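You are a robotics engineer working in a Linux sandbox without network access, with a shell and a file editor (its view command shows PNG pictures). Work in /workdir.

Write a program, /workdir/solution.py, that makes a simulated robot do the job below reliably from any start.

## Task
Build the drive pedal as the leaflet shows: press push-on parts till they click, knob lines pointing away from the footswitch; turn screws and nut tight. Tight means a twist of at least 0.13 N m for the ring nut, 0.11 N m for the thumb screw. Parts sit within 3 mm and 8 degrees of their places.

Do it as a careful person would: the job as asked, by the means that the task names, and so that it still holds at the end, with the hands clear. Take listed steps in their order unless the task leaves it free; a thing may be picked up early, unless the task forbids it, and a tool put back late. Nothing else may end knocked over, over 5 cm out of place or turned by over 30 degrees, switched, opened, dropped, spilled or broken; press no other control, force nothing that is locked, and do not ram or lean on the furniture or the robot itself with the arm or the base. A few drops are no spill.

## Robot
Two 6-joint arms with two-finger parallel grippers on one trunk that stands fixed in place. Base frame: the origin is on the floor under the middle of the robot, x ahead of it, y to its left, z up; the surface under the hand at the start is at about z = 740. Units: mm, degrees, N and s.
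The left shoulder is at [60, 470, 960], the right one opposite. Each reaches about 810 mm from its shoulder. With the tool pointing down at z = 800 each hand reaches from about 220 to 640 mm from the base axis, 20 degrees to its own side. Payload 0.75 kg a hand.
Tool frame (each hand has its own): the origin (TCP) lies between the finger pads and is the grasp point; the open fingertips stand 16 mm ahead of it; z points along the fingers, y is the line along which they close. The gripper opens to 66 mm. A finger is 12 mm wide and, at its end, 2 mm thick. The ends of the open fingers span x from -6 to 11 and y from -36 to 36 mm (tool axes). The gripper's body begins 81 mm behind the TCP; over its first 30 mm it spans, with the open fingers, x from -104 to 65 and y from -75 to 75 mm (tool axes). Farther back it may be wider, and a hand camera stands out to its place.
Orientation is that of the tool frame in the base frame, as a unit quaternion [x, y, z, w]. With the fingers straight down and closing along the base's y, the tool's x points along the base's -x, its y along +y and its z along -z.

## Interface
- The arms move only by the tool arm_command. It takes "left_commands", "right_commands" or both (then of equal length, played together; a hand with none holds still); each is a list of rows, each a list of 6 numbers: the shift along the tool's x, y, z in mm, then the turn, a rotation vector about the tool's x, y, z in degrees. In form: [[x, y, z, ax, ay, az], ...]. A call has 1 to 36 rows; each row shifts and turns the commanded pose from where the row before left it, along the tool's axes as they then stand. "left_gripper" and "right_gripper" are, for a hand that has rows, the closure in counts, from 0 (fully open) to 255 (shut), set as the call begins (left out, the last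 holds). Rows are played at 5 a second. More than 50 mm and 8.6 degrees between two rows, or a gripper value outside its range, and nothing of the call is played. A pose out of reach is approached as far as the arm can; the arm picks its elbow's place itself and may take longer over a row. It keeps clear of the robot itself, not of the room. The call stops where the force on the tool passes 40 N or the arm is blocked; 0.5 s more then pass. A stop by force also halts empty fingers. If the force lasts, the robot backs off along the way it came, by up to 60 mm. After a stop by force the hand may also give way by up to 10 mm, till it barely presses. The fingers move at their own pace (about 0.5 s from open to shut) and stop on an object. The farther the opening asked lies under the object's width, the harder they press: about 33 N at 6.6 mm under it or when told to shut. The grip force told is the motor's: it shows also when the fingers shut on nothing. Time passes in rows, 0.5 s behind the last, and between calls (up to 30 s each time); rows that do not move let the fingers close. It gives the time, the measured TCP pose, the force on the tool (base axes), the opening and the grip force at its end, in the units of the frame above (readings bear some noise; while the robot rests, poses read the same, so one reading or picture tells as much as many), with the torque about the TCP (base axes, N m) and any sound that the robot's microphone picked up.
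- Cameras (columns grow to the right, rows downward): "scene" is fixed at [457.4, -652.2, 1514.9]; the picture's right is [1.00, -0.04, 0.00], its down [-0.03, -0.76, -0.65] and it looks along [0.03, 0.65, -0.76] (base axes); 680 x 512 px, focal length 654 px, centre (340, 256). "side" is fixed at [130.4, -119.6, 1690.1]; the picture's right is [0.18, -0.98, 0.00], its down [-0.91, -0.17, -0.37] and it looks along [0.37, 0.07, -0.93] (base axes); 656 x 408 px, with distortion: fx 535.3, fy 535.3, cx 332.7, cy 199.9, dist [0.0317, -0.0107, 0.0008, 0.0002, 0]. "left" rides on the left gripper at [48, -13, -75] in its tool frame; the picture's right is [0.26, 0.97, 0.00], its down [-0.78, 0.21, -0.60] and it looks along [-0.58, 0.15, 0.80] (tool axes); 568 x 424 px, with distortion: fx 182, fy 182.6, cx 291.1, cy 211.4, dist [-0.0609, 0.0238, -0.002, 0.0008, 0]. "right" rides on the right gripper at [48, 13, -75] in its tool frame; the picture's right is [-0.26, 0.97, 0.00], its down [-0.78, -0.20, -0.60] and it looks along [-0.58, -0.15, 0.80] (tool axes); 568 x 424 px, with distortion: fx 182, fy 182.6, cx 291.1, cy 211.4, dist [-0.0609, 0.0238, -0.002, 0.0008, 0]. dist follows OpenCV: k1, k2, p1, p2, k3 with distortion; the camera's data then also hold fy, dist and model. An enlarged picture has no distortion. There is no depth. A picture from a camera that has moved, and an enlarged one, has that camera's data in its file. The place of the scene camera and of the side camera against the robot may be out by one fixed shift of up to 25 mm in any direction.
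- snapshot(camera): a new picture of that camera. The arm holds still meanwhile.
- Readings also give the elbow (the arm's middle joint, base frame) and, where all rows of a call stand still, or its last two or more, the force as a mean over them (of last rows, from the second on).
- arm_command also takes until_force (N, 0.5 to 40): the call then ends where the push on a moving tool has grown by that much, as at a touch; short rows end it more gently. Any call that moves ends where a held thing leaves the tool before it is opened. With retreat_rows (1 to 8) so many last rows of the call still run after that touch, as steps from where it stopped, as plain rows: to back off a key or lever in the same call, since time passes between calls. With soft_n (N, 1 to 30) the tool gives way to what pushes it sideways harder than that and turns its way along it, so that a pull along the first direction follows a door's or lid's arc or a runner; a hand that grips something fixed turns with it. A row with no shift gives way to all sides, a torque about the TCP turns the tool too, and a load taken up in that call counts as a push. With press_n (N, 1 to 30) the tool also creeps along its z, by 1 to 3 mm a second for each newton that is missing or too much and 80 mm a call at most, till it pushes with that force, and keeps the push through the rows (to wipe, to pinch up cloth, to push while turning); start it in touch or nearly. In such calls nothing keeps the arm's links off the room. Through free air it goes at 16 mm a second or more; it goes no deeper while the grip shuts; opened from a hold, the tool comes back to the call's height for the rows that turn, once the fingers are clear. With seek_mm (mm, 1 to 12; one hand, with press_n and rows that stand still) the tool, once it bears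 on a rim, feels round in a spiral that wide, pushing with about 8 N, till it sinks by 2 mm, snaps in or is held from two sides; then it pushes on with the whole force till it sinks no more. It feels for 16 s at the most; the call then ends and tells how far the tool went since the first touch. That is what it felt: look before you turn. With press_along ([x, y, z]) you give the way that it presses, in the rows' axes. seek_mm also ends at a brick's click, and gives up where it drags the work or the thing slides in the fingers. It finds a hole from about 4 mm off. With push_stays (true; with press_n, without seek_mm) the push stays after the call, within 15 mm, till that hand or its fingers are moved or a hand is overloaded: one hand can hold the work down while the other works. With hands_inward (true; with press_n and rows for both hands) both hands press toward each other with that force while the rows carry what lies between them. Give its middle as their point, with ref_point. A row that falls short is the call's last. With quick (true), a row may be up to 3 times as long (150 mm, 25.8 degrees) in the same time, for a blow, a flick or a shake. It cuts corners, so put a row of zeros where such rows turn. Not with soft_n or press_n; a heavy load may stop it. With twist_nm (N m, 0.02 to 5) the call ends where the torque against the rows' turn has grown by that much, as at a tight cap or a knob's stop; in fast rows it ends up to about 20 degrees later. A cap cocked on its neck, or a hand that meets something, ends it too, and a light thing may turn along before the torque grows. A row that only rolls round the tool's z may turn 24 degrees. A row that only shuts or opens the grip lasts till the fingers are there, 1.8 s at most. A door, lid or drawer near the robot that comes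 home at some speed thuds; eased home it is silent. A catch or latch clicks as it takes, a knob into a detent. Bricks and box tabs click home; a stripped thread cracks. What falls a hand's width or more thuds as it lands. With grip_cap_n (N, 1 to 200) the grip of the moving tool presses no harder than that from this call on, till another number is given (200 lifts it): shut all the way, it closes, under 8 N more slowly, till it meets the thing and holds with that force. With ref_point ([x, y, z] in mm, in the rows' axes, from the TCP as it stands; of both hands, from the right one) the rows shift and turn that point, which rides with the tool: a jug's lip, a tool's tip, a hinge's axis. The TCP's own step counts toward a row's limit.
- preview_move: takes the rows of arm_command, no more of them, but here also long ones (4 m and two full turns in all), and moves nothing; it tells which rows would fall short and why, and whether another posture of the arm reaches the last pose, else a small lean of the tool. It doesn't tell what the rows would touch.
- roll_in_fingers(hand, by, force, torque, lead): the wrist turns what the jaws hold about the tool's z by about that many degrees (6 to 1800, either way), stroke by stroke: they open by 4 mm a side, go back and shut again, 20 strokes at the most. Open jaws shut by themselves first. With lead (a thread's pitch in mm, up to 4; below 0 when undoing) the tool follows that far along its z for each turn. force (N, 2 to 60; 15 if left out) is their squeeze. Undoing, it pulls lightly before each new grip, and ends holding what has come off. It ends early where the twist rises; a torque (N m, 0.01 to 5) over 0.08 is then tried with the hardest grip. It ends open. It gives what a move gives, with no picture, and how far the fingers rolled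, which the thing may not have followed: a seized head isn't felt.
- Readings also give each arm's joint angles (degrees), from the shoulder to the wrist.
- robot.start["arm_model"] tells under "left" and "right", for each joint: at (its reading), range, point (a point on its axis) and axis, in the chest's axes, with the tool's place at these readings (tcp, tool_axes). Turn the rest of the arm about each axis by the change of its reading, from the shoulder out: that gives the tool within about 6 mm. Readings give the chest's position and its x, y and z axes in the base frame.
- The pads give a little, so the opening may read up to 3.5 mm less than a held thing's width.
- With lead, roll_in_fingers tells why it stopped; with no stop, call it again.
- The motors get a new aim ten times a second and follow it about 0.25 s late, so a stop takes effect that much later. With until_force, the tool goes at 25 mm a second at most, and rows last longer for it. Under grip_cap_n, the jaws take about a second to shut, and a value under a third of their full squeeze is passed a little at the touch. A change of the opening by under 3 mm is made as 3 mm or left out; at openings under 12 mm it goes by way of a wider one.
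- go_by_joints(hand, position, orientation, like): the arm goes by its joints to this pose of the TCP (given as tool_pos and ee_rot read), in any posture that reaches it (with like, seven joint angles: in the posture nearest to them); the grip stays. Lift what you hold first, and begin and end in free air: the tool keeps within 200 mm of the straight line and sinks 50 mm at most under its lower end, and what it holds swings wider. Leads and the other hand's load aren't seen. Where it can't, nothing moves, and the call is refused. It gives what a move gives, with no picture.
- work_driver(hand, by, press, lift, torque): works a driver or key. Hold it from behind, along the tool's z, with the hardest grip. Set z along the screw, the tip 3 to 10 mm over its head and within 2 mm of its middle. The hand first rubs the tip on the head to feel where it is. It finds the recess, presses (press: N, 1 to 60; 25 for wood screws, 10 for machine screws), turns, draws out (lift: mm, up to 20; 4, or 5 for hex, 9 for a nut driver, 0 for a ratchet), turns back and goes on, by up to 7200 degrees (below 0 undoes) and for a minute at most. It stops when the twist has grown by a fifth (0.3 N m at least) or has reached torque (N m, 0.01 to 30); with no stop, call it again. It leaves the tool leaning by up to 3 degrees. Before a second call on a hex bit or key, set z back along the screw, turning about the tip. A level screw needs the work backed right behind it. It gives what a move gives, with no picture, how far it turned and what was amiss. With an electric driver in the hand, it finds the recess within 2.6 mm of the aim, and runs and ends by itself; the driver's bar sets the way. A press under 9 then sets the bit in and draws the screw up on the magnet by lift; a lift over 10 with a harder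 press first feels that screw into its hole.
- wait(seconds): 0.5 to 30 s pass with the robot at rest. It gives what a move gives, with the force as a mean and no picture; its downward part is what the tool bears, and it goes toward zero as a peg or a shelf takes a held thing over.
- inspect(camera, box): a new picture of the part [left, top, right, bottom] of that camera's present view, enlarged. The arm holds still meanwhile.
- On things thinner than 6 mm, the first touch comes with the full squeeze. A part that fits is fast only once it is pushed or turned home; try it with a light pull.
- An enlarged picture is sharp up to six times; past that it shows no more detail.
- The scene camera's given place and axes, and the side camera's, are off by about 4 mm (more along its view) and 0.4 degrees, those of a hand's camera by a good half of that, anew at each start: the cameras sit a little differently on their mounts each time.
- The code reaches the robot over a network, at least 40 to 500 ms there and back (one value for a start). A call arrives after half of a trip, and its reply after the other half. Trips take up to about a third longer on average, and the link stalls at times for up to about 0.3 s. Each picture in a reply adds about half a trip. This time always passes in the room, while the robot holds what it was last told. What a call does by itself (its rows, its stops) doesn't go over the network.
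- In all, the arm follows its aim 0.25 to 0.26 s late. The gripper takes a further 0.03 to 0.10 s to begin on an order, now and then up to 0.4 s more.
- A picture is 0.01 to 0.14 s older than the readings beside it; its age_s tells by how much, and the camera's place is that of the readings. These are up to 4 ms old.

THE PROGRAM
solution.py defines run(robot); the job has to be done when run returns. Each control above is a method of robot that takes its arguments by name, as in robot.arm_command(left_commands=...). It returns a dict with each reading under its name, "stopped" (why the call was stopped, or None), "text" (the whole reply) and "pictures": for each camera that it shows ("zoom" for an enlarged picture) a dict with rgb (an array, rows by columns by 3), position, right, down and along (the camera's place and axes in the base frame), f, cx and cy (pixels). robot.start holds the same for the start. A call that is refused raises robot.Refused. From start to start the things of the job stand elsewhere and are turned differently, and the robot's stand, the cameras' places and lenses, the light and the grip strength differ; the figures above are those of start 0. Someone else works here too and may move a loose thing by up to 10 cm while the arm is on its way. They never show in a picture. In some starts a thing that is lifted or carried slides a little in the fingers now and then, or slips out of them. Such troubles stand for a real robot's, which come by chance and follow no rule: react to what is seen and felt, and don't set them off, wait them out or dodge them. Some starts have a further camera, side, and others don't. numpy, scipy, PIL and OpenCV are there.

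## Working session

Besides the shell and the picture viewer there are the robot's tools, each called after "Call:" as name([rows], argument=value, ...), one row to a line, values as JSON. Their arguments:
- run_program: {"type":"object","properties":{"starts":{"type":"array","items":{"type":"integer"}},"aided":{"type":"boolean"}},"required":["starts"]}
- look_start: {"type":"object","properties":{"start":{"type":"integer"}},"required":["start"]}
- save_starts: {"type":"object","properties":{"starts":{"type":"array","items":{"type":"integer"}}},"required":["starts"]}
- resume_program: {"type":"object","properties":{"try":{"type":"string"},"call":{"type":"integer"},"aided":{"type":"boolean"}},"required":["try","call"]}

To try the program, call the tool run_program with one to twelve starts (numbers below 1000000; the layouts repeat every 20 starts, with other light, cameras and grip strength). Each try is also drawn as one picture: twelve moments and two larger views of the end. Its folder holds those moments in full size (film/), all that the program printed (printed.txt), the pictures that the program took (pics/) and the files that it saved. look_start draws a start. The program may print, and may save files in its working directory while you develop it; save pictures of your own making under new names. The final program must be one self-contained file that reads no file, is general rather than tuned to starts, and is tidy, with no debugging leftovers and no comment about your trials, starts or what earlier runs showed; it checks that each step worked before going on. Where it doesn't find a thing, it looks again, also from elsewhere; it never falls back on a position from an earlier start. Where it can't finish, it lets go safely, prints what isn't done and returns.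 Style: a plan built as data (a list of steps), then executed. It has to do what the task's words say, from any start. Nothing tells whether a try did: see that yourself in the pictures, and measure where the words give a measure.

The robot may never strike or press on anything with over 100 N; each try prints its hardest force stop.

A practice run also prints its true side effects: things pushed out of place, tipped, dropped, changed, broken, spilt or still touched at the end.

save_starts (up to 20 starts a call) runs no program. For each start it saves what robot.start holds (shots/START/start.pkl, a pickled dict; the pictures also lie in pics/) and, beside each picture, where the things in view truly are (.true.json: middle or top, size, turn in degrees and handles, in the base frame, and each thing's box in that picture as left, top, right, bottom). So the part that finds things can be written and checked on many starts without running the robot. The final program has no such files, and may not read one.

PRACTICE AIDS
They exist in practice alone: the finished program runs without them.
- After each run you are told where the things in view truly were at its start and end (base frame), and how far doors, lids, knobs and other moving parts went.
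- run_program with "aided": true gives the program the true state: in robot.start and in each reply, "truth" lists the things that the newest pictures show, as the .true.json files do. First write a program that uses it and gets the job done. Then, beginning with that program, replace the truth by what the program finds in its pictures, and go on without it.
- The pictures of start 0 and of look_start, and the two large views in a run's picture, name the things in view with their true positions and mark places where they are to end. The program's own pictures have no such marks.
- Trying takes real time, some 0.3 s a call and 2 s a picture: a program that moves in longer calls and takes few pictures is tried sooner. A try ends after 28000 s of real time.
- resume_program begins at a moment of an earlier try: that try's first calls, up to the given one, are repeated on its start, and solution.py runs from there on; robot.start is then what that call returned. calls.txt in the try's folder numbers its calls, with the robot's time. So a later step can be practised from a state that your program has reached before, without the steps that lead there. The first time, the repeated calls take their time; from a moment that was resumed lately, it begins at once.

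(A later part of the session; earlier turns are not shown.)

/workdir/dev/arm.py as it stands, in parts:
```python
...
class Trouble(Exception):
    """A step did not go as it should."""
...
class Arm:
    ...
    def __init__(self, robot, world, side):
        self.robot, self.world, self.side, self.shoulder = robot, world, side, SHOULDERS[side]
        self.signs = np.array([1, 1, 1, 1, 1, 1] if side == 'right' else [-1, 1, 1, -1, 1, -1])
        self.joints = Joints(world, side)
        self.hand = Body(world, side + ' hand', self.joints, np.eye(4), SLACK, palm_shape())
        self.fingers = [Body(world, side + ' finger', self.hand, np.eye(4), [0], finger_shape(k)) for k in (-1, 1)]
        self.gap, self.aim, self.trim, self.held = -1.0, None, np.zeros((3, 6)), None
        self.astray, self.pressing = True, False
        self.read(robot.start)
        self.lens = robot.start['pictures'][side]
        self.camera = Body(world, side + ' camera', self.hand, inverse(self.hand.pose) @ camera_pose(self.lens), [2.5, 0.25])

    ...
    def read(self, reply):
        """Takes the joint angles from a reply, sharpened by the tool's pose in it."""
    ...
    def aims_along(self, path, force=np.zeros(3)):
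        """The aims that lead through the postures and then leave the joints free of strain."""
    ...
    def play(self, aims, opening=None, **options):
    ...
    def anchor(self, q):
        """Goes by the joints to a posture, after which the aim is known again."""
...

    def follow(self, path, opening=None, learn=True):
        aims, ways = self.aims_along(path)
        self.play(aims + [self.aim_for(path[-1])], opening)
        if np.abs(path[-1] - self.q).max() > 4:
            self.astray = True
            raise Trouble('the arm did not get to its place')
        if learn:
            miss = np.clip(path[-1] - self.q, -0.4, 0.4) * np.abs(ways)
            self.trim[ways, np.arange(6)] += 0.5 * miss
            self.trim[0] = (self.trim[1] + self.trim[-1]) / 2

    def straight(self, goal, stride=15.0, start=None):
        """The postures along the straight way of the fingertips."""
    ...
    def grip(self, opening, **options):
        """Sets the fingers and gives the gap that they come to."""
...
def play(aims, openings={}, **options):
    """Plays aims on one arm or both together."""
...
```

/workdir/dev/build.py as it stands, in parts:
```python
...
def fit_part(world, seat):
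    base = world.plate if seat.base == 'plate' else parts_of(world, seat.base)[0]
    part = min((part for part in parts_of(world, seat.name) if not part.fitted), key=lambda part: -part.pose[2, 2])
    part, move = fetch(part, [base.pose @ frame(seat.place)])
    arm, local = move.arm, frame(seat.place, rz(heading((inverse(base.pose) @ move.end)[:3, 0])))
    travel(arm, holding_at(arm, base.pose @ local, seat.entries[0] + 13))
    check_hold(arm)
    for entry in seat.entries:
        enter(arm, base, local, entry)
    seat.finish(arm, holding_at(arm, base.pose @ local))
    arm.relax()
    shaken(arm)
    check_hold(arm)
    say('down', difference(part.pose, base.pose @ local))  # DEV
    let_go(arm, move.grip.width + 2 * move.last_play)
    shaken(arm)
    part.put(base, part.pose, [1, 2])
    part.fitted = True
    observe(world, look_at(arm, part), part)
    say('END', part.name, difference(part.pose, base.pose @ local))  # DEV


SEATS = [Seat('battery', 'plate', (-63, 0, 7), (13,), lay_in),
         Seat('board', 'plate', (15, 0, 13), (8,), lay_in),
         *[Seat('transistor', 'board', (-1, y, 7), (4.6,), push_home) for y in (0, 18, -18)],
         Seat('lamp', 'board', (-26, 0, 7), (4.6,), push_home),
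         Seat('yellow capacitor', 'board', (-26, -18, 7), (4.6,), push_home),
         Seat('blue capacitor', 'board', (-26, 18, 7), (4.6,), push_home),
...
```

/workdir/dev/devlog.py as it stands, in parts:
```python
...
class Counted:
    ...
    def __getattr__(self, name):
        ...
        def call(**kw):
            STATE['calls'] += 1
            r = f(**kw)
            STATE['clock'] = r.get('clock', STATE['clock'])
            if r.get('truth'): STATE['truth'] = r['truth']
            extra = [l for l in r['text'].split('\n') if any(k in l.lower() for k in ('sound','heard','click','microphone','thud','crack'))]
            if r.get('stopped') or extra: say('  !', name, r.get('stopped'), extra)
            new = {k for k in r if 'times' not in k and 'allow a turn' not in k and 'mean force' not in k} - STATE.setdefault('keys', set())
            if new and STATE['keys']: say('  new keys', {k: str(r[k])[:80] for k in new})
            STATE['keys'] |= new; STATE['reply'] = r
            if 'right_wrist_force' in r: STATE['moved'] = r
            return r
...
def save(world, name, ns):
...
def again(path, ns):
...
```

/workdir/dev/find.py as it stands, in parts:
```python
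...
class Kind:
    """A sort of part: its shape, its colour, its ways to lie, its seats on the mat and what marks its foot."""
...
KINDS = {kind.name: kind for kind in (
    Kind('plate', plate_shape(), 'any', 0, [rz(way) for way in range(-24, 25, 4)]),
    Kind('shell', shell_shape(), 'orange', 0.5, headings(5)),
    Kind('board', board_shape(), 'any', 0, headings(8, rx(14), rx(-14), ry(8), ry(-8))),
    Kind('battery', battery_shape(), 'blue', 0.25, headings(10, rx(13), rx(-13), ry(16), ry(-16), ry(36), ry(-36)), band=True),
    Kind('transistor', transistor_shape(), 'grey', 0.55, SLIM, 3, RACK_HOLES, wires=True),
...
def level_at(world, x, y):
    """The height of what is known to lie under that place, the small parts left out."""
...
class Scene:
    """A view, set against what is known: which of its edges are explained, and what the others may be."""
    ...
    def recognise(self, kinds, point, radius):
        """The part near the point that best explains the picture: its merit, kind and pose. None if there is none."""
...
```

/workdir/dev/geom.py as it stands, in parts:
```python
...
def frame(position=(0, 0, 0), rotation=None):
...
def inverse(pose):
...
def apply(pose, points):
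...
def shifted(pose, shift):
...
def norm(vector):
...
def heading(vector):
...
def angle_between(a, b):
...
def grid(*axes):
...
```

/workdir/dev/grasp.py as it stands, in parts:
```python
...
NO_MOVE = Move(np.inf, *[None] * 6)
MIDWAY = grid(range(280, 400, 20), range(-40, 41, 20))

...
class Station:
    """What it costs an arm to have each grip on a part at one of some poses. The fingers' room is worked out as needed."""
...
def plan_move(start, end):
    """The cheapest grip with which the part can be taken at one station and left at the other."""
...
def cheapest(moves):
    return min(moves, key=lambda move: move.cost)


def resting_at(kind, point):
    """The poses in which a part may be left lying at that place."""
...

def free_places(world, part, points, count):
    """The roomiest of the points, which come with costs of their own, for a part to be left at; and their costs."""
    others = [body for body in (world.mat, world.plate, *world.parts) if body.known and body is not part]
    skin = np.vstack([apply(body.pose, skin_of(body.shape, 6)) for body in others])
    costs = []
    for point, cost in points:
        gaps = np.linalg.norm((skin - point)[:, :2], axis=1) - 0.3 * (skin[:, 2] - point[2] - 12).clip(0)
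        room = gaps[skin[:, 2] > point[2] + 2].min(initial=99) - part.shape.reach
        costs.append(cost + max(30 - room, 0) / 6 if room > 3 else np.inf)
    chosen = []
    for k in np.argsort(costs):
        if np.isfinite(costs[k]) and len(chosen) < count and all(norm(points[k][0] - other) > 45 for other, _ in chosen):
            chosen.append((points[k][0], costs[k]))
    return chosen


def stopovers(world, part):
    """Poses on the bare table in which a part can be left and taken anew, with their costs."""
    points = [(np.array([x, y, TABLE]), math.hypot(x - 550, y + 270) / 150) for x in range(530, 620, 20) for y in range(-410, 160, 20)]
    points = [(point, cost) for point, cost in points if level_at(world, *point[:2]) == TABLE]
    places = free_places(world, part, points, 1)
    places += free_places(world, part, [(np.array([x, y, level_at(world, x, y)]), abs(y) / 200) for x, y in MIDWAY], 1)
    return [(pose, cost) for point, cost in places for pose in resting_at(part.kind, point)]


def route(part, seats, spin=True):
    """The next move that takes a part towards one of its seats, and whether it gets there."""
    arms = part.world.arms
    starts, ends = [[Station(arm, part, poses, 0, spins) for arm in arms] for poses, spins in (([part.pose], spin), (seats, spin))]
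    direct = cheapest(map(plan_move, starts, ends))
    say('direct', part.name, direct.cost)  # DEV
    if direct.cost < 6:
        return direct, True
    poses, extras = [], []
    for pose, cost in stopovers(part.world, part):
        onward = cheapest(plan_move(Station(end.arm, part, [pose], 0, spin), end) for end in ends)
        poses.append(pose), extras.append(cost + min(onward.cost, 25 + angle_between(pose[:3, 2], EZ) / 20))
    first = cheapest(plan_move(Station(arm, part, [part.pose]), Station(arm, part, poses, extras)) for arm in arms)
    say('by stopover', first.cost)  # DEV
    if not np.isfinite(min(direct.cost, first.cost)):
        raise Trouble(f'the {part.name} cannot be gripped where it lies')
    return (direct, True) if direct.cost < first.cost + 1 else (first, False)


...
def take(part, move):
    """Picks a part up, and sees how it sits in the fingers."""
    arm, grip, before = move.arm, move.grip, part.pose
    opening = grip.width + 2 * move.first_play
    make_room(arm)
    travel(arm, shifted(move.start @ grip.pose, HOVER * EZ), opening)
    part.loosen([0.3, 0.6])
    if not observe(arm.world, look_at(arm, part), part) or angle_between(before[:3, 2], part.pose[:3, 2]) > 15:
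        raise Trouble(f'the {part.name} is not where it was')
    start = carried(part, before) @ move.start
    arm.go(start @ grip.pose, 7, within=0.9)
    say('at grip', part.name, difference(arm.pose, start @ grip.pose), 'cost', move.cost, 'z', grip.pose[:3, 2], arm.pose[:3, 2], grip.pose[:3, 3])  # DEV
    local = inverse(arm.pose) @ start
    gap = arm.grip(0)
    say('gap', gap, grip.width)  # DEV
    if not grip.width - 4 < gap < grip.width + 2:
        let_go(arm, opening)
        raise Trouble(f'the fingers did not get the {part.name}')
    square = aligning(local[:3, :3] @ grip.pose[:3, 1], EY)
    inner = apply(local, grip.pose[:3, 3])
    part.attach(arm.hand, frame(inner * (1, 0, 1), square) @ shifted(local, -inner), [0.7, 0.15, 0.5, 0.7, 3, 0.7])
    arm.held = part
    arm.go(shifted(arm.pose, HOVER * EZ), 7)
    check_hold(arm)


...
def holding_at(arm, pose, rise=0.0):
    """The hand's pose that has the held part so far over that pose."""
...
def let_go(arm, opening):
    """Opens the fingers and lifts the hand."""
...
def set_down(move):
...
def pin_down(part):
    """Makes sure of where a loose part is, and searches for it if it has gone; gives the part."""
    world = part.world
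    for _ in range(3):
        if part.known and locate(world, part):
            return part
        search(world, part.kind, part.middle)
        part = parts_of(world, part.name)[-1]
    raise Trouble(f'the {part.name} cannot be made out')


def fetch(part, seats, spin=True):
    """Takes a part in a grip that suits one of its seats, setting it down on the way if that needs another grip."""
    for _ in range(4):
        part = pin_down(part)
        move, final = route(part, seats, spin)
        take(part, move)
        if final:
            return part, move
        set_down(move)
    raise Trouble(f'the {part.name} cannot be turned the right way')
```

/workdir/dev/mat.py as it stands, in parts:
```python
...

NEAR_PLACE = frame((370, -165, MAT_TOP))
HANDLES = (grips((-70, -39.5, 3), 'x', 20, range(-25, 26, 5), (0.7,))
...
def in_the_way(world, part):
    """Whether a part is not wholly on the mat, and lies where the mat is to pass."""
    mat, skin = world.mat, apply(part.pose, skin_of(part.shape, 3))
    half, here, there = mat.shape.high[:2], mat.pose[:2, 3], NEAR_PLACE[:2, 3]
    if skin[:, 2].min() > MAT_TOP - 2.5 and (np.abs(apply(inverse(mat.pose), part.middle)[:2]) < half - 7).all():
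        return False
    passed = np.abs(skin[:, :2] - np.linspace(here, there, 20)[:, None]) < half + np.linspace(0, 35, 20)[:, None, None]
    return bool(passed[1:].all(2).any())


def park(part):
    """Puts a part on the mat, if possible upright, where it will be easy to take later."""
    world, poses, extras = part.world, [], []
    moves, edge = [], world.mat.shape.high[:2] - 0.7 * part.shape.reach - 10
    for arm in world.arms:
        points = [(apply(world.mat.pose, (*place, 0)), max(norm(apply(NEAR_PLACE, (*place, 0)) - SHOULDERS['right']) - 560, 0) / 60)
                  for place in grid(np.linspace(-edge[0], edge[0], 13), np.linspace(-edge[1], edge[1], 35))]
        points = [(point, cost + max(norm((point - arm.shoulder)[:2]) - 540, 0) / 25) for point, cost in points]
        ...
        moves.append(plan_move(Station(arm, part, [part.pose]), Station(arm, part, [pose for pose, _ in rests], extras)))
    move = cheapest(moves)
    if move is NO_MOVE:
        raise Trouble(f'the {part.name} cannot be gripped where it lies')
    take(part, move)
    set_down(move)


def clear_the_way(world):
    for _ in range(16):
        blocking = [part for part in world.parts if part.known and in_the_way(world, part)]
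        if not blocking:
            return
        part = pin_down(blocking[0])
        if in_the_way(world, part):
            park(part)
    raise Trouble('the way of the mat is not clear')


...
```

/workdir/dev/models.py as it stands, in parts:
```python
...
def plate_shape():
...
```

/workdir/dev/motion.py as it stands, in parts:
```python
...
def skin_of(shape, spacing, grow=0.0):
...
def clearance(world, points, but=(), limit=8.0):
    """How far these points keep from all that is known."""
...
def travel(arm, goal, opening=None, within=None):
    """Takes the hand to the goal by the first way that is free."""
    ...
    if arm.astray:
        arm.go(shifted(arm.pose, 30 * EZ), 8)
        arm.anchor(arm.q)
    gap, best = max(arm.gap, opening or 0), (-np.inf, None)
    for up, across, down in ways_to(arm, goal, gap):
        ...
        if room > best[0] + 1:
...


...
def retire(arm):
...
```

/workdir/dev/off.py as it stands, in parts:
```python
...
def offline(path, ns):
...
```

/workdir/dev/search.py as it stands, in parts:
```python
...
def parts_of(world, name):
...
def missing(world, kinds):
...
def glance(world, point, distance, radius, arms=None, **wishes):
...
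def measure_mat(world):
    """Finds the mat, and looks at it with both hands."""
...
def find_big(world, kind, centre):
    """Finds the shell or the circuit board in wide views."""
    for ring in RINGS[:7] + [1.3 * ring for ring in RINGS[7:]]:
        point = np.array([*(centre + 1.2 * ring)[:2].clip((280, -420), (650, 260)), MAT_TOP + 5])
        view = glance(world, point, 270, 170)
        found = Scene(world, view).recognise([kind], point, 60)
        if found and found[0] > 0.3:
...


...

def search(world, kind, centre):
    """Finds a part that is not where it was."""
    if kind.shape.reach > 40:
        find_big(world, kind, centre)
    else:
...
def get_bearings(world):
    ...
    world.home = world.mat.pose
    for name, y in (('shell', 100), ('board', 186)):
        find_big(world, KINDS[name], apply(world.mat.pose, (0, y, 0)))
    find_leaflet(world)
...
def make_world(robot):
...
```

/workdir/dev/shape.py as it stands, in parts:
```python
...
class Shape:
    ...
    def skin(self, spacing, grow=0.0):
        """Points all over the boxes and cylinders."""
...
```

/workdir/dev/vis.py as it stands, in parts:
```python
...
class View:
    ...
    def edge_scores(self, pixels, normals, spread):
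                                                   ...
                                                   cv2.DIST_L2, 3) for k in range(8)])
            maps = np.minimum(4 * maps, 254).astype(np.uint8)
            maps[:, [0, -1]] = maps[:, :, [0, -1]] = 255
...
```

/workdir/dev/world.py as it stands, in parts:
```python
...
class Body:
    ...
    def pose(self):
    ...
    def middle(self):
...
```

View /workdir/view/s.png

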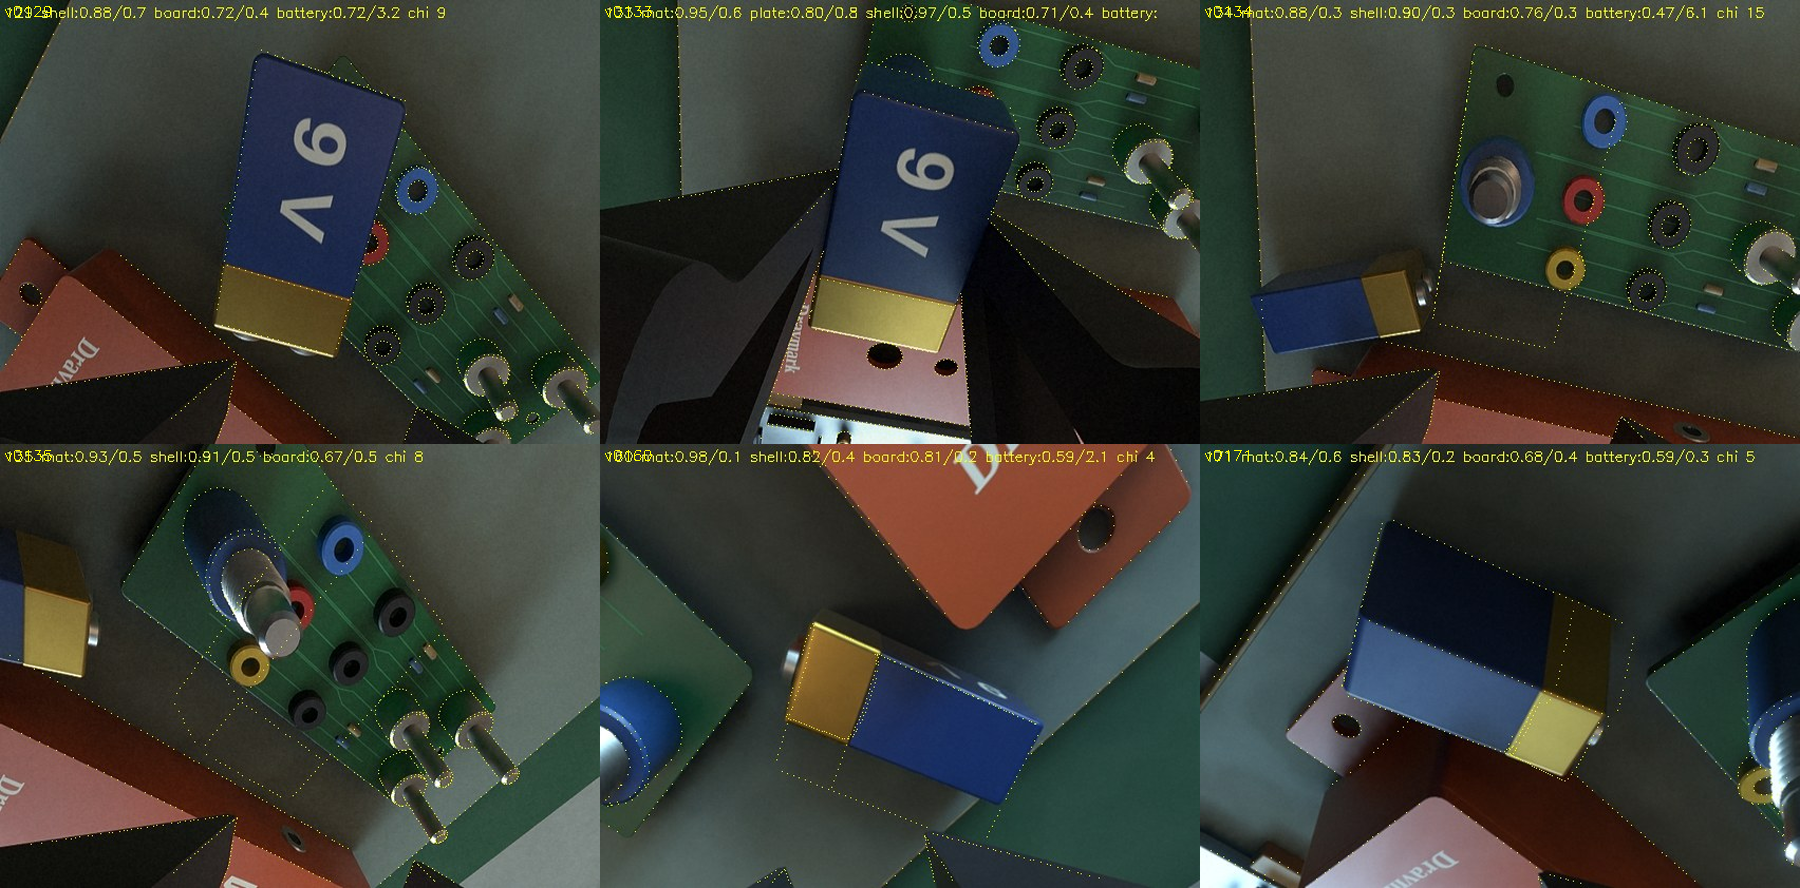

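```bash
cd /workdir
python3 - <<'E'
import re
def sub(f,a,b,n=1):
    p=f'/workdir/dev/{f}.py'; s=open(p).read(); assert a in s,(f,a); open(p,'w').write(s.replace(a,b))
sub('vis',"maps = np.minimum(4 * maps, 254).astype(np.uint8)","maps = (4 * np.minimum(maps, 63.5)).astype(np.uint8)")
sub('grasp',"""    points = [(point, cost) for point, cost in points if level_at(world, *point[:2]) == TABLE]
    places = free_places(world, part, points, 1)
    places += free_places(world, part, [(np.array([x, y, level_at(world, x, y)]), abs(y) / 200) for x, y in MIDWAY], 1)
""","""    places = free_places(world, part, points, 1)
    places += free_places(world, part, [(np.array([x, y, z]), abs(y) / 200) for x, y in MIDWAY for z in (TABLE, MAT_TOP)], 1)
""")
sub('grasp',"""    costs = []
    for point, cost in points:
""","""    costs, half = [], world.mat.shape.high[:2] - 0.7 * part.shape.reach - 3
    for point, cost in points:
        if point[2] > TABLE and (np.abs(apply(inverse(world.mat.pose), point)[:2]) > half).any() or level_at(world, *point[:2]) > point[2] + 1:
            cost = np.inf
""")
sub('grasp','MIDWAY = grid(range(280, 400, 20), range(-40, 41, 20))','MIDWAY = grid(range(260, 400, 15), range(-110, 71, 15))')
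sub('grasp','"""Poses on the bare table in which','"""Poses on the table or the mat in which')
sub('grasp',"def route(part, seats, spin=True):","def route(part, seats, spin, content):")
sub('grasp',"    if direct.cost < 6:","    if direct.cost < content:")
sub('grasp',"""    for _ in range(4):
        part = pin_down(part)
        move, final = route(part, seats, spin)""","""    for content in (6, 9, 14, 30):
        part = pin_down(part)
        move, final = route(part, seats, spin, content)""")
sub('grasp',"""    arm.held = part
""","""    arm.held, arm.move = part, move._replace(start=start)
""")
sub('mat',"""    if move is NO_MOVE:
        raise Trouble(f'the {part.name} cannot be gripped where it lies')
    take(part, move)
    set_down(move)
""","""    if move is not NO_MOVE:
        take(part, move)
        set_down(move)
    return move is not NO_MOVE
""")
sub('mat','''"""Puts a part on the mat, if possible upright, where it will be easy to take later."""''','''"""Puts a part on the mat, if possible upright, where it will be easy to take later. False if no grip serves."""''')
sub('mat',"""    for _ in range(16):
        blocking = [part for part in world.parts if part.known and in_the_way(world, part)]
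        if not blocking:
            return
        part = pin_down(blocking[0])
        if in_the_way(world, part):
            park(part)
""","""    left = []
    for _ in range(16):
        for kind in missing(world, KINDS.values()):
            search(world, kind)
        blocking = [part for part in world.parts if part.known and part not in left and in_the_way(world, part)]
        if not blocking:
            return
        part = pin_down(blocking[0])
        if in_the_way(world, part) and not park(part):
            left.append(part)
""")
sub('mat',"""    if skin[:, 2].min() > MAT_TOP - 2.5 and (np.abs(apply(inverse(mat.pose), part.middle)[:2]) < half - 7).all():
        return False
""","""    if skin[:, 2].min() > MAT_TOP - 2.5 and (np.abs(apply(inverse(mat.pose), part.middle)[:2]) < half - 5).all():
        return False
""")
sub('search','''def search(world, kind, centre):
    """Finds a part that is not where it was."""
    if kind.shape.reach > 40:
''','''def search(world, kind):
    """Finds a missing part, beginning where one of its kind was last."""
    centre = [world.mat.middle, *[part.middle for part in world.parts if part.kind is kind and not part.known]][-1]
    if kind.shape.reach > 25:
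''')
sub('grasp',"search(world, part.kind, part.middle)","search(world, part.kind)")
sub('search','"""Finds the shell or the circuit board in wide views."""','"""Finds the shell, the circuit board or the battery in wide views."""')
sub('search',"""    for name, y in (('shell', 100), ('board', 186)):
        find_big(world, KINDS[name], apply(world.mat.pose, (0, y, 0)))""","""    for name, x, y in (('shell', 0, 100), ('board', 0, 186), ('battery', -100, 235)):
        if missing(world, [KINDS[name]]):
            find_big(world, KINDS[name], apply(world.mat.pose, (x, y, 0)))""")
sub('search',"""        view = glance(world, point, 270, 170)
        found = Scene(world, view).recognise([kind], point, 60)""","""        view = glance(world, point, 270, 110 + 0.6 * kind.shape.reach)
        found = Scene(world, view).recognise([kind], point, 60)""")
sub('find',"Kind('plate', plate_shape(), 'any', 0, [rz(way) for way in range(-24, 25, 4)]),","Kind('plate', plate_shape(), 'any', 0, [rz(way) for way in range(-24, 25, 4)], 0),")
sub('find',"ry(36), ry(-36)), band=True)","ry(36), ry(-36), ry(90)), band=True)")
sub('devlog',"            STATE['calls'] += 1\n","            STATE['calls'] += 1\n            if time.time() - STATE['t0'] > STATE.get('limit', 1e9): raise SystemExit('dev time limit')\n")
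sub('build',"""    part = min((part for part in parts_of(world, seat.name) if not part.fitted), key=lambda part: -part.pose[2, 2])
    part, move = fetch(part, [base.pose @ frame(seat.place)])""","""    part = max((part for part in world.parts if part.name == seat.name and not part.fitted), key=lambda part: 3 * part.known + part.pose[2, 2])
    part, move = fetch(part, [base.pose @ frame(seat.place)])""")
s=open('/workdir/dev/build.py').read()
s+='''

# ---------------------------------------------------------------- carrying out the plan

def put_aside(arm):
    """Leaves the held part at a free place, or else where it was taken from."""
    part, move = arm.held, arm.move
    options = [move.grip._replace(pose=inverse(part.local))]
    poses, extras = zip(*stopovers(arm.world, part), (move.start, 5))
    station = Station(arm, part, poses, extras, options=options)
    found = plan_move(station, station)
    move = move._replace(end=move.start) if found is NO_MOVE else found
    travel(arm, holding_at(arm, move.end, HOVER))
    arm.go(holding_at(arm, move.end, 1.5), 5)
    let_go(arm, move.grip.width + 2 * move.last_play)


def recover(world):
    """Frees the hands after a step went wrong, and makes sure of the mat."""
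    for arm in world.arms:
        if arm.held and arm.gap < arm.move.grip.width / 2:
            arm.held.lay(shifted(arm.held.pose, (MAT_TOP + 5 - arm.held.middle[2]) * EZ))
            arm.held.known, arm.held = False, None
        elif arm.held:
            put_aside(arm)
        if arm.astray:
            arm.regain()
        retire(arm)
        arm.grip(FULL_OPENING)
    if world.mat.misses >= 2:
        measure_mat(world)


def carry_out(world, action, *details):
    for attempt in range(6):
        try:
            if attempt:
                recover(world)
            return action(world, *details)
        except (Trouble, world.arms[0].robot.Refused) as trouble:
            say('TROUBLE', trouble)  # DEV
            if attempt == 5:
                raise
'''
open('/workdir/dev/build.py','w').write(s)
sub('motion',"""        arm.go(shifted(arm.pose, 30 * EZ), 8)
        arm.anchor(arm.q)
""","""        arm.regain()
""")
sub('arm',"""    def follow(self""","""    def regain(self):
        \"\"\"After a stop, lifts the hand clear and makes its aim known again.\"\"\"
        self.play(self.aims_along(self.straight(shifted(self.pose, 35 * EZ), 8))[0])
        self.anchor(self.q)

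    def follow(self""")
sub('arm',"self.astray, self.pressing = True, False","self.astray, self.pressing, self.move = True, False, None")
E
cat > solution.py <<'E'
import sys; sys.path.insert(0,'/workdir/dev')
import build as M, devlog
from build import *
def run(robot):
    devlog.STATE['limit']=2000
    w=make_world(devlog.Counted(robot))
    carry_out(w,get_bearings); devlog.save(w,'found',vars(M))
    carry_out(w,bring_mat_near); devlog.save(w,'near',vars(M))
    for k,seat in enumerate(SEATS):
        say('STEP',k,seat.name)
        carry_out(w,fit_part,seat)
        devlog.save(w,f's{k}',vars(M))
E
cat > /tmp/t5.py <<'E'
import sys; sys.path.insert(0,'/workdir/dev')
import build as M, off, time
from build import *
w=off.offline('/workdir/runs/035_start11/near.state',vars(M))
part=parts_of(w,'battery')[0]; print(part.middle)
t=time.time(); S=stopovers(w,part); print({tuple(apply(p,part.shape.middle).round()) for p,c in S},time.time()-t)
m,f=route(part,[w.plate.pose@frame((-63,0,7))],True,6); print(m.cost,m.arm.side,f,m.end[:3,3],time.time()-t)
E
cd /workdir/view && python3 /tmp/t5.py; tail -2 log.txt
```

```text
[257.19  87.47 757.02]
{(550.0, -270.0, 748.0)} 0.37238168716430664
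[c265 t920 r1] direct battery inf
[c265 t920 r4] by stopover infTraceback (most recent call last):
  File "/tmp/t5.py", line 7, in <module>
    m,f=route(part,[w.plate.pose@frame((-63,0,7))],True,6); print(m.cost,m.arm.side,f,m.end[:3,3],time.time()-t)
        ~~~~~^^^^^^^^^^^^^^^^^^^^^^^^^^^^^^^^^^^^^^^^^^^^^
  File "/workdir/dev/grasp.py", line 164, in route
    raise Trouble(f'the {part.name} cannot be gripped where it lies')
arm.Trouble: the battery cannot be gripped where it lies
```

```bash
cd /workdir && python3 - <<'E'
def sub(f,a,b,n=1):
    p=f'/workdir/dev/{f}.py'; s=open(p).read(); assert a in s,(f,a); open(p,'w').write(s.replace(a,b))
p='/workdir/dev/grasp.py'; s=open(p).read()
a=s.index("def free_places"); b=s.index("def route")
s=s[:a]+'''def rests_freely(part, pose):
    """Whether the part would touch nothing there, and be borne by the table or by the mat alone."""
    world, skin = part.world, apply(pose, skin_of(part.shape, 3))
    beyond = np.abs(apply(inverse(world.mat.pose), skin)[:, :2]) - world.mat.shape.high[:2]
    borne = skin[:, 2].min() < MAT_TOP - 2 or beyond.max() < 0
    return borne and clearance(world, skin + 3.5 * EZ, [part, *world.arms[0].fingers, *world.arms[1].fingers], 3) > 2.8


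def free_rests(part, points, count):
    """Poses for a part to be left in, with their costs, at the roomiest of the points, which have costs of their own."""
    world, rests, chosen = part.world, [], []
    others = [body for body in (world.mat, world.plate, *world.parts) if body.known and body is not part]
    skin = np.vstack([apply(body.pose, skin_of(body.shape, 6)) for body in others])
    costs = []
    for point, cost in points:
        gaps = np.linalg.norm((skin - point)[:, :2], axis=1) - 0.3 * (skin[:, 2] - point[2] - 12).clip(0)
        room = gaps[skin[:, 2] > point[2] + 2].min() - part.shape.reach
        costs.append(cost + max(30 - room, 0) / 6 if room > 3 - 0.7 * part.shape.reach else np.inf)
    for k in np.argsort(costs)[:min(np.isfinite(costs).sum(), 60)]:
        if len(chosen) < count and all(norm(points[k][0] - other) > 45 for other in chosen):
            free = [(pose, costs[k]) for pose in resting_at(part.kind, points[k][0]) if rests_freely(part, pose)]
            rests, chosen = rests + free, chosen + [points[k][0]] * bool(free)
    return rests


def mat_points(world, reach):
    """Places on the mat for a part of that size, in the mat's frame."""
    edge = world.mat.shape.high[:2] - max(0.5 * reach, 15)
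    return grid(np.linspace(-edge[0], edge[0], 17), np.linspace(-edge[1], edge[1], 41), [0])


def stopovers(part):
    """Poses in which a part can be left and taken anew: on the bare table, and on the mat between the arms."""
    world = part.world
    table = [(point, norm(point - (560, -280, TABLE)) / 150) for point in grid(range(540, 630, 20), range(-410, 160, 20), [TABLE])]
    mat = [(point, abs(point[1]) / 100 + max(point[0] - 330, 0) / 100) for point in apply(world.mat.pose, mat_points(world, part.shape.reach))]
    return free_rests(part, table, 1) + free_rests(part, mat, 1)


'''+s[b:]
s=s.replace("MIDWAY = grid(range(260, 400, 15), range(-110, 71, 15))\n","").replace("stopovers(part.world, part)","stopovers(part)")
open(p,'w').write(s)
sub('build',"stopovers(arm.world, part)","stopovers(part)")
p='/workdir/dev/mat.py'; s=open(p).read()
a=s.index("    world, poses, extras = part.world"); b=s.index("    move = cheapest(moves)")
s=s[:a]+'''    world, moves = part.world, []
    places = mat_points(world, part.shape.reach)
    later = (np.linalg.norm(apply(NEAR_PLACE, places) - SHOULDERS['right'], axis=1) - 560).clip(0) / 60
    for arm in world.arms:
        points = apply(world.mat.pose, places)
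        now = (np.linalg.norm((points - arm.shoulder)[:, :2], axis=1) - 540).clip(0) / 25
        rests = free_rests(part, list(zip(points, now + later)), 2)
        extras = [cost + angle_between(pose[:3, 2], EZ) / 20 + abs(heading(pose[:3, 0])) / 90 * (not part.kind.round) for pose, cost in rests]
        if rests:
            moves.append(plan_move(Station(arm, part, [part.pose]), Station(arm, part, [pose for pose, _ in rests], extras)))
'''+s[b:]
s=s.replace("frame((370, -165, MAT_TOP))","frame((385, -180, MAT_TOP))")
open(p,'w').write(s)
sub('grasp',"return min(moves, key=lambda move: move.cost)","return min([NO_MOVE, *moves], key=lambda move: move.cost)")
E
cat > /tmp/t5.py <<'E'
import sys; sys.path.insert(0,'/workdir/dev')
import build as M, off, time
from build import *
w=off.offline('/workdir/runs/035_start11/near.state',vars(M))
part=parts_of(w,'battery')[0]; print(part.middle)
for k in range(2):
    t=time.time(); S=stopovers(part); print([tuple(apply(p,part.shape.middle).round()) for p,c in S[::3]],len(S),time.time()-t)
    m,f=route(part,[w.plate.pose@frame((-63,0,7))],True,6); print(m.cost,m.arm.side,f,m.end[:3,3],time.time()-t)
    w.mat.local=NEAR_PLACE
for name in ('board','transistor','blue capacitor','lamp'):
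  for part in parts_of(w,name):
    t=time.time(); m,f=route(part,[w.plate.pose@frame((15,0,13)) if name=='board' else w.plate.pose@frame((14,0,20))],True,6); print(name,part.middle,m.cost,m.arm.side,f,m.end[:3,3],m.end[:3,2],time.time()-t)
E
cd /workdir/view && python3 /tmp/t5.py; tail -14 log.txt | cut -d']' -f2 | tr '\n' ';'
```

```text
[257.19  87.47 757.02]
[(560.0, -270.0, 748.0), (560.0, -270.0, 748.0), (560.0, -270.0, 748.0), (560.0, -270.0, 748.0), (325.0, 102.0, 757.0)] 14 0.5765652656555176
6.137251796011141 left False [325.43 101.67 748.87] 3.690683126449585
[(560.0, -270.0, 748.0), (560.0, -270.0, 748.0), (560.0, -270.0, 748.0), (560.0, -270.0, 748.0), (348.0, 85.0, 758.0)] 14 0.5372827053070068
7.187931776269271 left True [ 321.93 -179.76  755.95] 3.0793755054473877
board [387.19   6.02 782.02] 0.6530520946390145 right True [ 399.92 -180.02  761.97] [-0. -0.  1.] 0.05738496780395508
transistor [ 446.47 -396.3   756.1 ] 5.4727041734086495 right True [ 398.92 -180.02  768.97] [-0. -0.  1.] 2.909651517868042
transistor [ 657.82 -146.34  746.59] 10.816761742401471 right False [ 561.83 -273.16  745.05] [-0.5   0.87  0.  ] 11.837738513946533
transistor [ 443.91 -238.97  755.28] 4.442760349321301 right False [ 560.   -266.35  745.05] [-0. -1.  0.] 13.2993803024292
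blue capacitor [ 686.47 -259.41  746.99] 8.9894288176043 right False [ 560.   -264.8   745.08] [-0. -1.  0.] 12.292871236801147
 direct battery inf; by stopover 6.14; direct battery 7.19; by stopover 7.97; direct board 0.65; direct transistor 5.47; direct transistor inf; by stopover 10.82; direct transistor 9.48; by stopover 4.44; direct blue capacitor inf; by stopover 8.99; direct lamp inf; by stopover inf;Traceback (most recent call last):
  File "/tmp/t5.py", line 12, in <module>
    t=time.time(); m,f=route(part,[w.plate.pose@frame((15,0,13)) if name=='board' else w.plate.pose@frame((14,0,20))],True,6); print(name,part.middle,m.cost,m.arm.side,f,m.end[:3,3],m.end[:3,2],time.time()-t)
                       ~~~~~^^^^^^^^^^^^^^^^^^^^^^^^^^^^^^^^^^^^^^^^^^^^^^^^^^^^^^^^^^^^^^^^^^^^^^^^^^^^^^^^^^^^^^^^^^^^^^^^^
  File "/workdir/dev/grasp.py", line 176, in route
    raise Trouble(f'the {part.name} cannot be gripped where it lies')
arm.Trouble: the lamp cannot be gripped where it lies
```

```bash
cd /workdir && cat > /tmp/t6.py <<'E'
import sys; sys.path.insert(0,'/workdir/dev')
import build as M, off, time
from build import *
w=off.offline('/workdir/runs/035_start11/near.state',vars(M))
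w.mat.local=NEAR_PLACE
for p in w.parts: print(p.name,p.known,apply(inverse(w.mat.pose),p.pose[:3,3]),p.pose[:3,2],round(p.footing,1))
part=parts_of(w,'lamp')[0]
st=Station(w.arms[1],part,[part.pose]); print(np.isfinite(st.costs).sum(),st.costs.min())
E
cd view; python3 /tmp/t6.py
```

```text
shell True [  1.31 100.36   0.26] [-0.  0.  1.] 0.0
board True [  2.29 186.28   8.62] [-0.   -0.01  1.  ] 0.0
screw True [295.13 -34.37  -2.44] [-0.62  0.78 -0.04] 0.0
lamp True [  91.69 -264.62    4.53] [-0.21  0.12  0.97] 0.0
nut True [  14.65 -145.43    7.88] [0.04 0.04 1.  ] 0.0
washer True [ 15.02 -90.27   7.47] [-0.01 -0.01  1.  ] 0.0
cap True [-104.32 -100.82    0.81] [-0.09 -0.2   0.98] 0.0
knob True [ -94.36 -259.06    0.31] [-0.  0.  1.] 3.0
transistor True [  61.92 -219.92    6.92] [-0.12  0.99  0.05] 0.0
yellow capacitor True [  84.69 -222.08   15.74] [-0.01 -0.    1.  ] 0.0
knob True [ -79.44 -198.12   -0.05] [-0. -0.  1.] 2.0
blue capacitor True [299.88 -84.36  -2.09] [0.31 0.95 0.01] 0.0
screw True [-101.24  230.82   15.94] [ 0.03  0.99 -0.11] 0.0
transistor True [269.2   33.25  -2.34] [ 0.99  0.11 -0.02] 0.0
transistor True [ 55.74 -57.16   6.36] [ 0.87 -0.5  -0.02] 0.0
knob True [ -35.47 -243.15   -1.36] [-0.02  0.04  1.  ] 0.0
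battery True [-105.56  252.33   -0.34] [-0.06 -0.    1.  ] 1.9
2987 0.01237132414635697
```

Call:
run_program(starts=[0,6,11])

```text
start 0: the program crashed; ended at 1661 s after 634 calls; force stops 0; side effects: none; picture: runs/036_start0/film.png
truly, at the start (base frame, mm): block battery middle [395.0, 115.0, 753.0], turned -48.0 degrees; circuit board middle [530.0, 126.0, 781.0], turned -90.0 degrees; pedal shell middle [530.0, 40.0, 766.0], turned -90.0 degrees; nylon washer middle [545.0, -150.0, 758.0], turned -90.0 degrees; transistor middle [543.0, -234.0, 753.0], turned -134.0 degrees; transistor middle [674.0, -281.0, 745.0], turned -11.0 degrees; transistor middle [559.0, -126.0, 753.0], turned 75.0 degrees; blue capacitor middle [533.0, -165.0, 754.0], turned -156.0 degrees; yellow capacitor middle [615.0, -282.0, 766.0], turned -90.0 degrees; red lamp middle [585.0, -308.0, 753.0], turned 54.0 degrees; ring nut middle [545.0, -205.0, 761.0], turned -90.0 degrees; footswitch cap middle [402.0, -141.0, 751.0], turned 76.0 degrees; pointer knob middle [509.0, -202.0, 757.0], turned -177.0 degrees; pointer knob middle [424.0, -260.0, 757.0], turned 173.0 degrees; pointer knob middle [465.0, -331.0, 757.0], turned -53.0 degrees; thumb screw middle [587.0, -228.0, 757.0], turned 124.0 degrees
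truly, at the end (base frame, mm): block battery middle [319.0, -177.0, 764.0], turned -87.0 degrees; circuit board middle [362.0, 72.0, 773.0], turned -89.0 degrees; pedal shell middle [374.0, -71.0, 766.0], turned -85.0 degrees; nylon washer middle [405.0, -259.0, 758.0], turned -86.0 degrees; transistor middle [310.0, -418.0, 754.0], turned 48.0 degrees; transistor middle [674.0, -281.0, 745.0], turned -11.0 degrees; transistor middle [417.0, -230.0, 754.0], turned 79.0 degrees; blue capacitor middle [396.0, -275.0, 754.0], turned 29.0 degrees; yellow capacitor middle [486.0, -385.0, 766.0], turned -84.0 degrees; red lamp middle [462.0, -409.0, 753.0], turned 57.0 degrees; ring nut middle [410.0, -314.0, 761.0], turned -85.0 degrees; footswitch cap middle [307.0, -323.0, 755.0], turned -56.0 degrees; pointer knob middle [373.0, -315.0, 757.0], turned -172.0 degrees; pointer knob middle [294.0, -380.0, 757.0], turned 179.0 degrees; pointer knob middle [343.0, -446.0, 757.0], turned -47.0 degrees; thumb screw middle [455.0, -332.0, 757.0], turned 131.0 degrees
Traceback (most recent call last):
  File "solution.py", line 11, in run
    carry_out(w,fit_part,seat)
    ~~~~~~~~~^^^^^^^^^^^^^^^^^
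  File "/workdir/dev/build.py", line 135, in carry_out
    return action(world, *details)
  File "/workdir/dev/build.py", line 71, in fit_part
    part, move = fetch(part, [base.pose @ frame(seat.place)])
                 ~~~~~^^^^^^^^^^^^^^^^^^^^^^^^^^^^^^^^^^^^^^^
  File "/workdir/dev/grasp.py", line 275, in fetch
    raise Trouble(f'the {part.name} cannot be turned the right way')
arm.Trouble: the board cannot be turned the right way

start 6: the program crashed; ended at 1904 s after 622 calls; force stops 1, the hardest at 48 N; side effects: none; picture: runs/036_start6/film.png
truly, at the start (base frame, mm): block battery middle [434.0, 240.0, 757.0], turned -23.0 degrees; circuit board middle [554.0, 190.0, 780.0], turned 98.0 degrees; pedal shell middle [530.0, 90.0, 766.0], turned -90.0 degrees; nylon washer middle [545.0, -100.0, 758.0], turned -90.0 degrees; transistor middle [641.0, -75.0, 754.0], turned -47.0 degrees; transistor middle [586.0, -78.0, 754.0], turned -65.0 degrees; transistor middle [684.0, -219.0, 745.0], turned 133.0 degrees; blue capacitor middle [523.0, -114.0, 754.0], turned -47.0 degrees; yellow capacitor middle [615.0, -232.0, 766.0], turned -90.0 degrees; red lamp middle [615.0, -270.0, 770.0], turned -90.0 degrees; ring nut middle [545.0, -155.0, 761.0], turned -90.0 degrees; footswitch cap middle [408.0, -152.0, 751.0], turned -122.0 degrees; pointer knob middle [482.0, -88.0, 757.0], turned 123.0 degrees; pointer knob middle [402.0, -194.0, 749.0], turned -89.0 degrees; pointer knob middle [495.0, -267.0, 757.0], turned 89.0 degrees; thumb screw middle [545.0, -213.0, 765.0], turned -90.0 degrees
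truly, at the end (base frame, mm): block battery middle [317.0, -175.0, 764.0], turned -73.0 degrees; circuit board middle [671.0, -411.0, 760.0], turned 119.0 degrees; pedal shell middle [348.0, -60.0, 766.0], turned -73.0 degrees; nylon washer middle [418.0, -237.0, 758.0], turned -73.0 degrees; transistor middle [648.0, -467.0, 745.0], turned -153.0 degrees; transistor middle [451.0, -204.0, 754.0], turned -26.0 degrees; transistor middle [559.0, -233.0, 744.0], turned 84.0 degrees; blue capacitor middle [406.0, -256.0, 754.0], turned 16.0 degrees; yellow capacitor middle [524.0, -343.0, 766.0], turned -72.0 degrees; red lamp middle [536.0, -379.0, 770.0], turned -72.0 degrees; ring nut middle [435.0, -290.0, 761.0], turned -72.0 degrees; footswitch cap middle [353.0, -327.0, 755.0], turned 71.0 degrees; pointer knob middle [354.0, -245.0, 757.0], turned 141.0 degrees; pointer knob middle [363.0, -438.0, 757.0], turned -82.0 degrees; pointer knob middle [422.0, -410.0, 757.0], turned 107.0 degrees; thumb screw middle [452.0, -345.0, 765.0], turned -73.0 degrees
dev time limit

start 11: the program crashed; ended at 1892 s after 657 calls; force stops 1, the hardest at 48 N; side effects: none; picture: runs/036_start11/film.png
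truly, at the start (base frame, mm): block battery middle [424.0, 192.0, 757.0], turned -92.0 degrees; circuit board middle [530.0, 126.0, 781.0], turned -90.0 degrees; pedal shell middle [530.0, 40.0, 766.0], turned -90.0 degrees; nylon washer middle [545.0, -150.0, 758.0], turned -90.0 degrees; transistor middle [591.0, -276.0, 753.0], turned 6.0 degrees; transistor middle [655.0, -147.0, 745.0], turned -173.0 degrees; transistor middle [589.0, -119.0, 753.0], turned 60.0 degrees; blue capacitor middle [683.0, -261.0, 745.0], turned 72.0 degrees; yellow capacitor middle [615.0, -282.0, 766.0], turned -90.0 degrees; red lamp middle [615.0, -320.0, 770.0], turned -90.0 degrees; ring nut middle [545.0, -205.0, 761.0], turned -90.0 degrees; footswitch cap middle [425.0, -163.0, 755.0], turned -66.0 degrees; pointer knob middle [396.0, -121.0, 749.0], turned 89.0 degrees; pointer knob middle [434.0, -308.0, 757.0], turned -122.0 degrees; pointer knob middle [438.0, -416.0, 748.0], turned 148.0 degrees; thumb screw middle [675.0, -214.0, 748.0], turned -140.0 degrees
truly, at the end (base frame, mm): block battery middle [316.0, -180.0, 764.0], turned -88.0 degrees; circuit board middle [568.0, -235.0, 760.0], turned -69.0 degrees; pedal shell middle [379.0, -78.0, 766.0], turned -88.0 degrees; nylon washer middle [399.0, -267.0, 758.0], turned -88.0 degrees; transistor middle [454.0, -391.0, 754.0], turned 9.0 degrees; transistor middle [395.0, -177.0, 761.0], turned -158.0 degrees; transistor middle [406.0, -196.0, 761.0], turned 165.0 degrees; blue capacitor middle [683.0, -261.0, 745.0], turned 72.0 degrees; yellow capacitor middle [473.0, -397.0, 766.0], turned -88.0 degrees; red lamp middle [474.0, -435.0, 770.0], turned -88.0 degrees; ring nut middle [401.0, -322.0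, 761.0], turned -88.0 degrees; footswitch cap middle [279.0, -284.0, 755.0], turned -64.0 degrees; pointer knob middle [300.0, -337.0, 757.0], turned -58.0 degrees; pointer knob middle [294.0, -429.0, 757.0], turned -119.0 degrees; pointer knob middle [339.0, -378.0, 757.0], turned -104.0 degrees; thumb screw middle [675.0, -214.0, 748.0], turned -140.0 degrees
dev time limit
```

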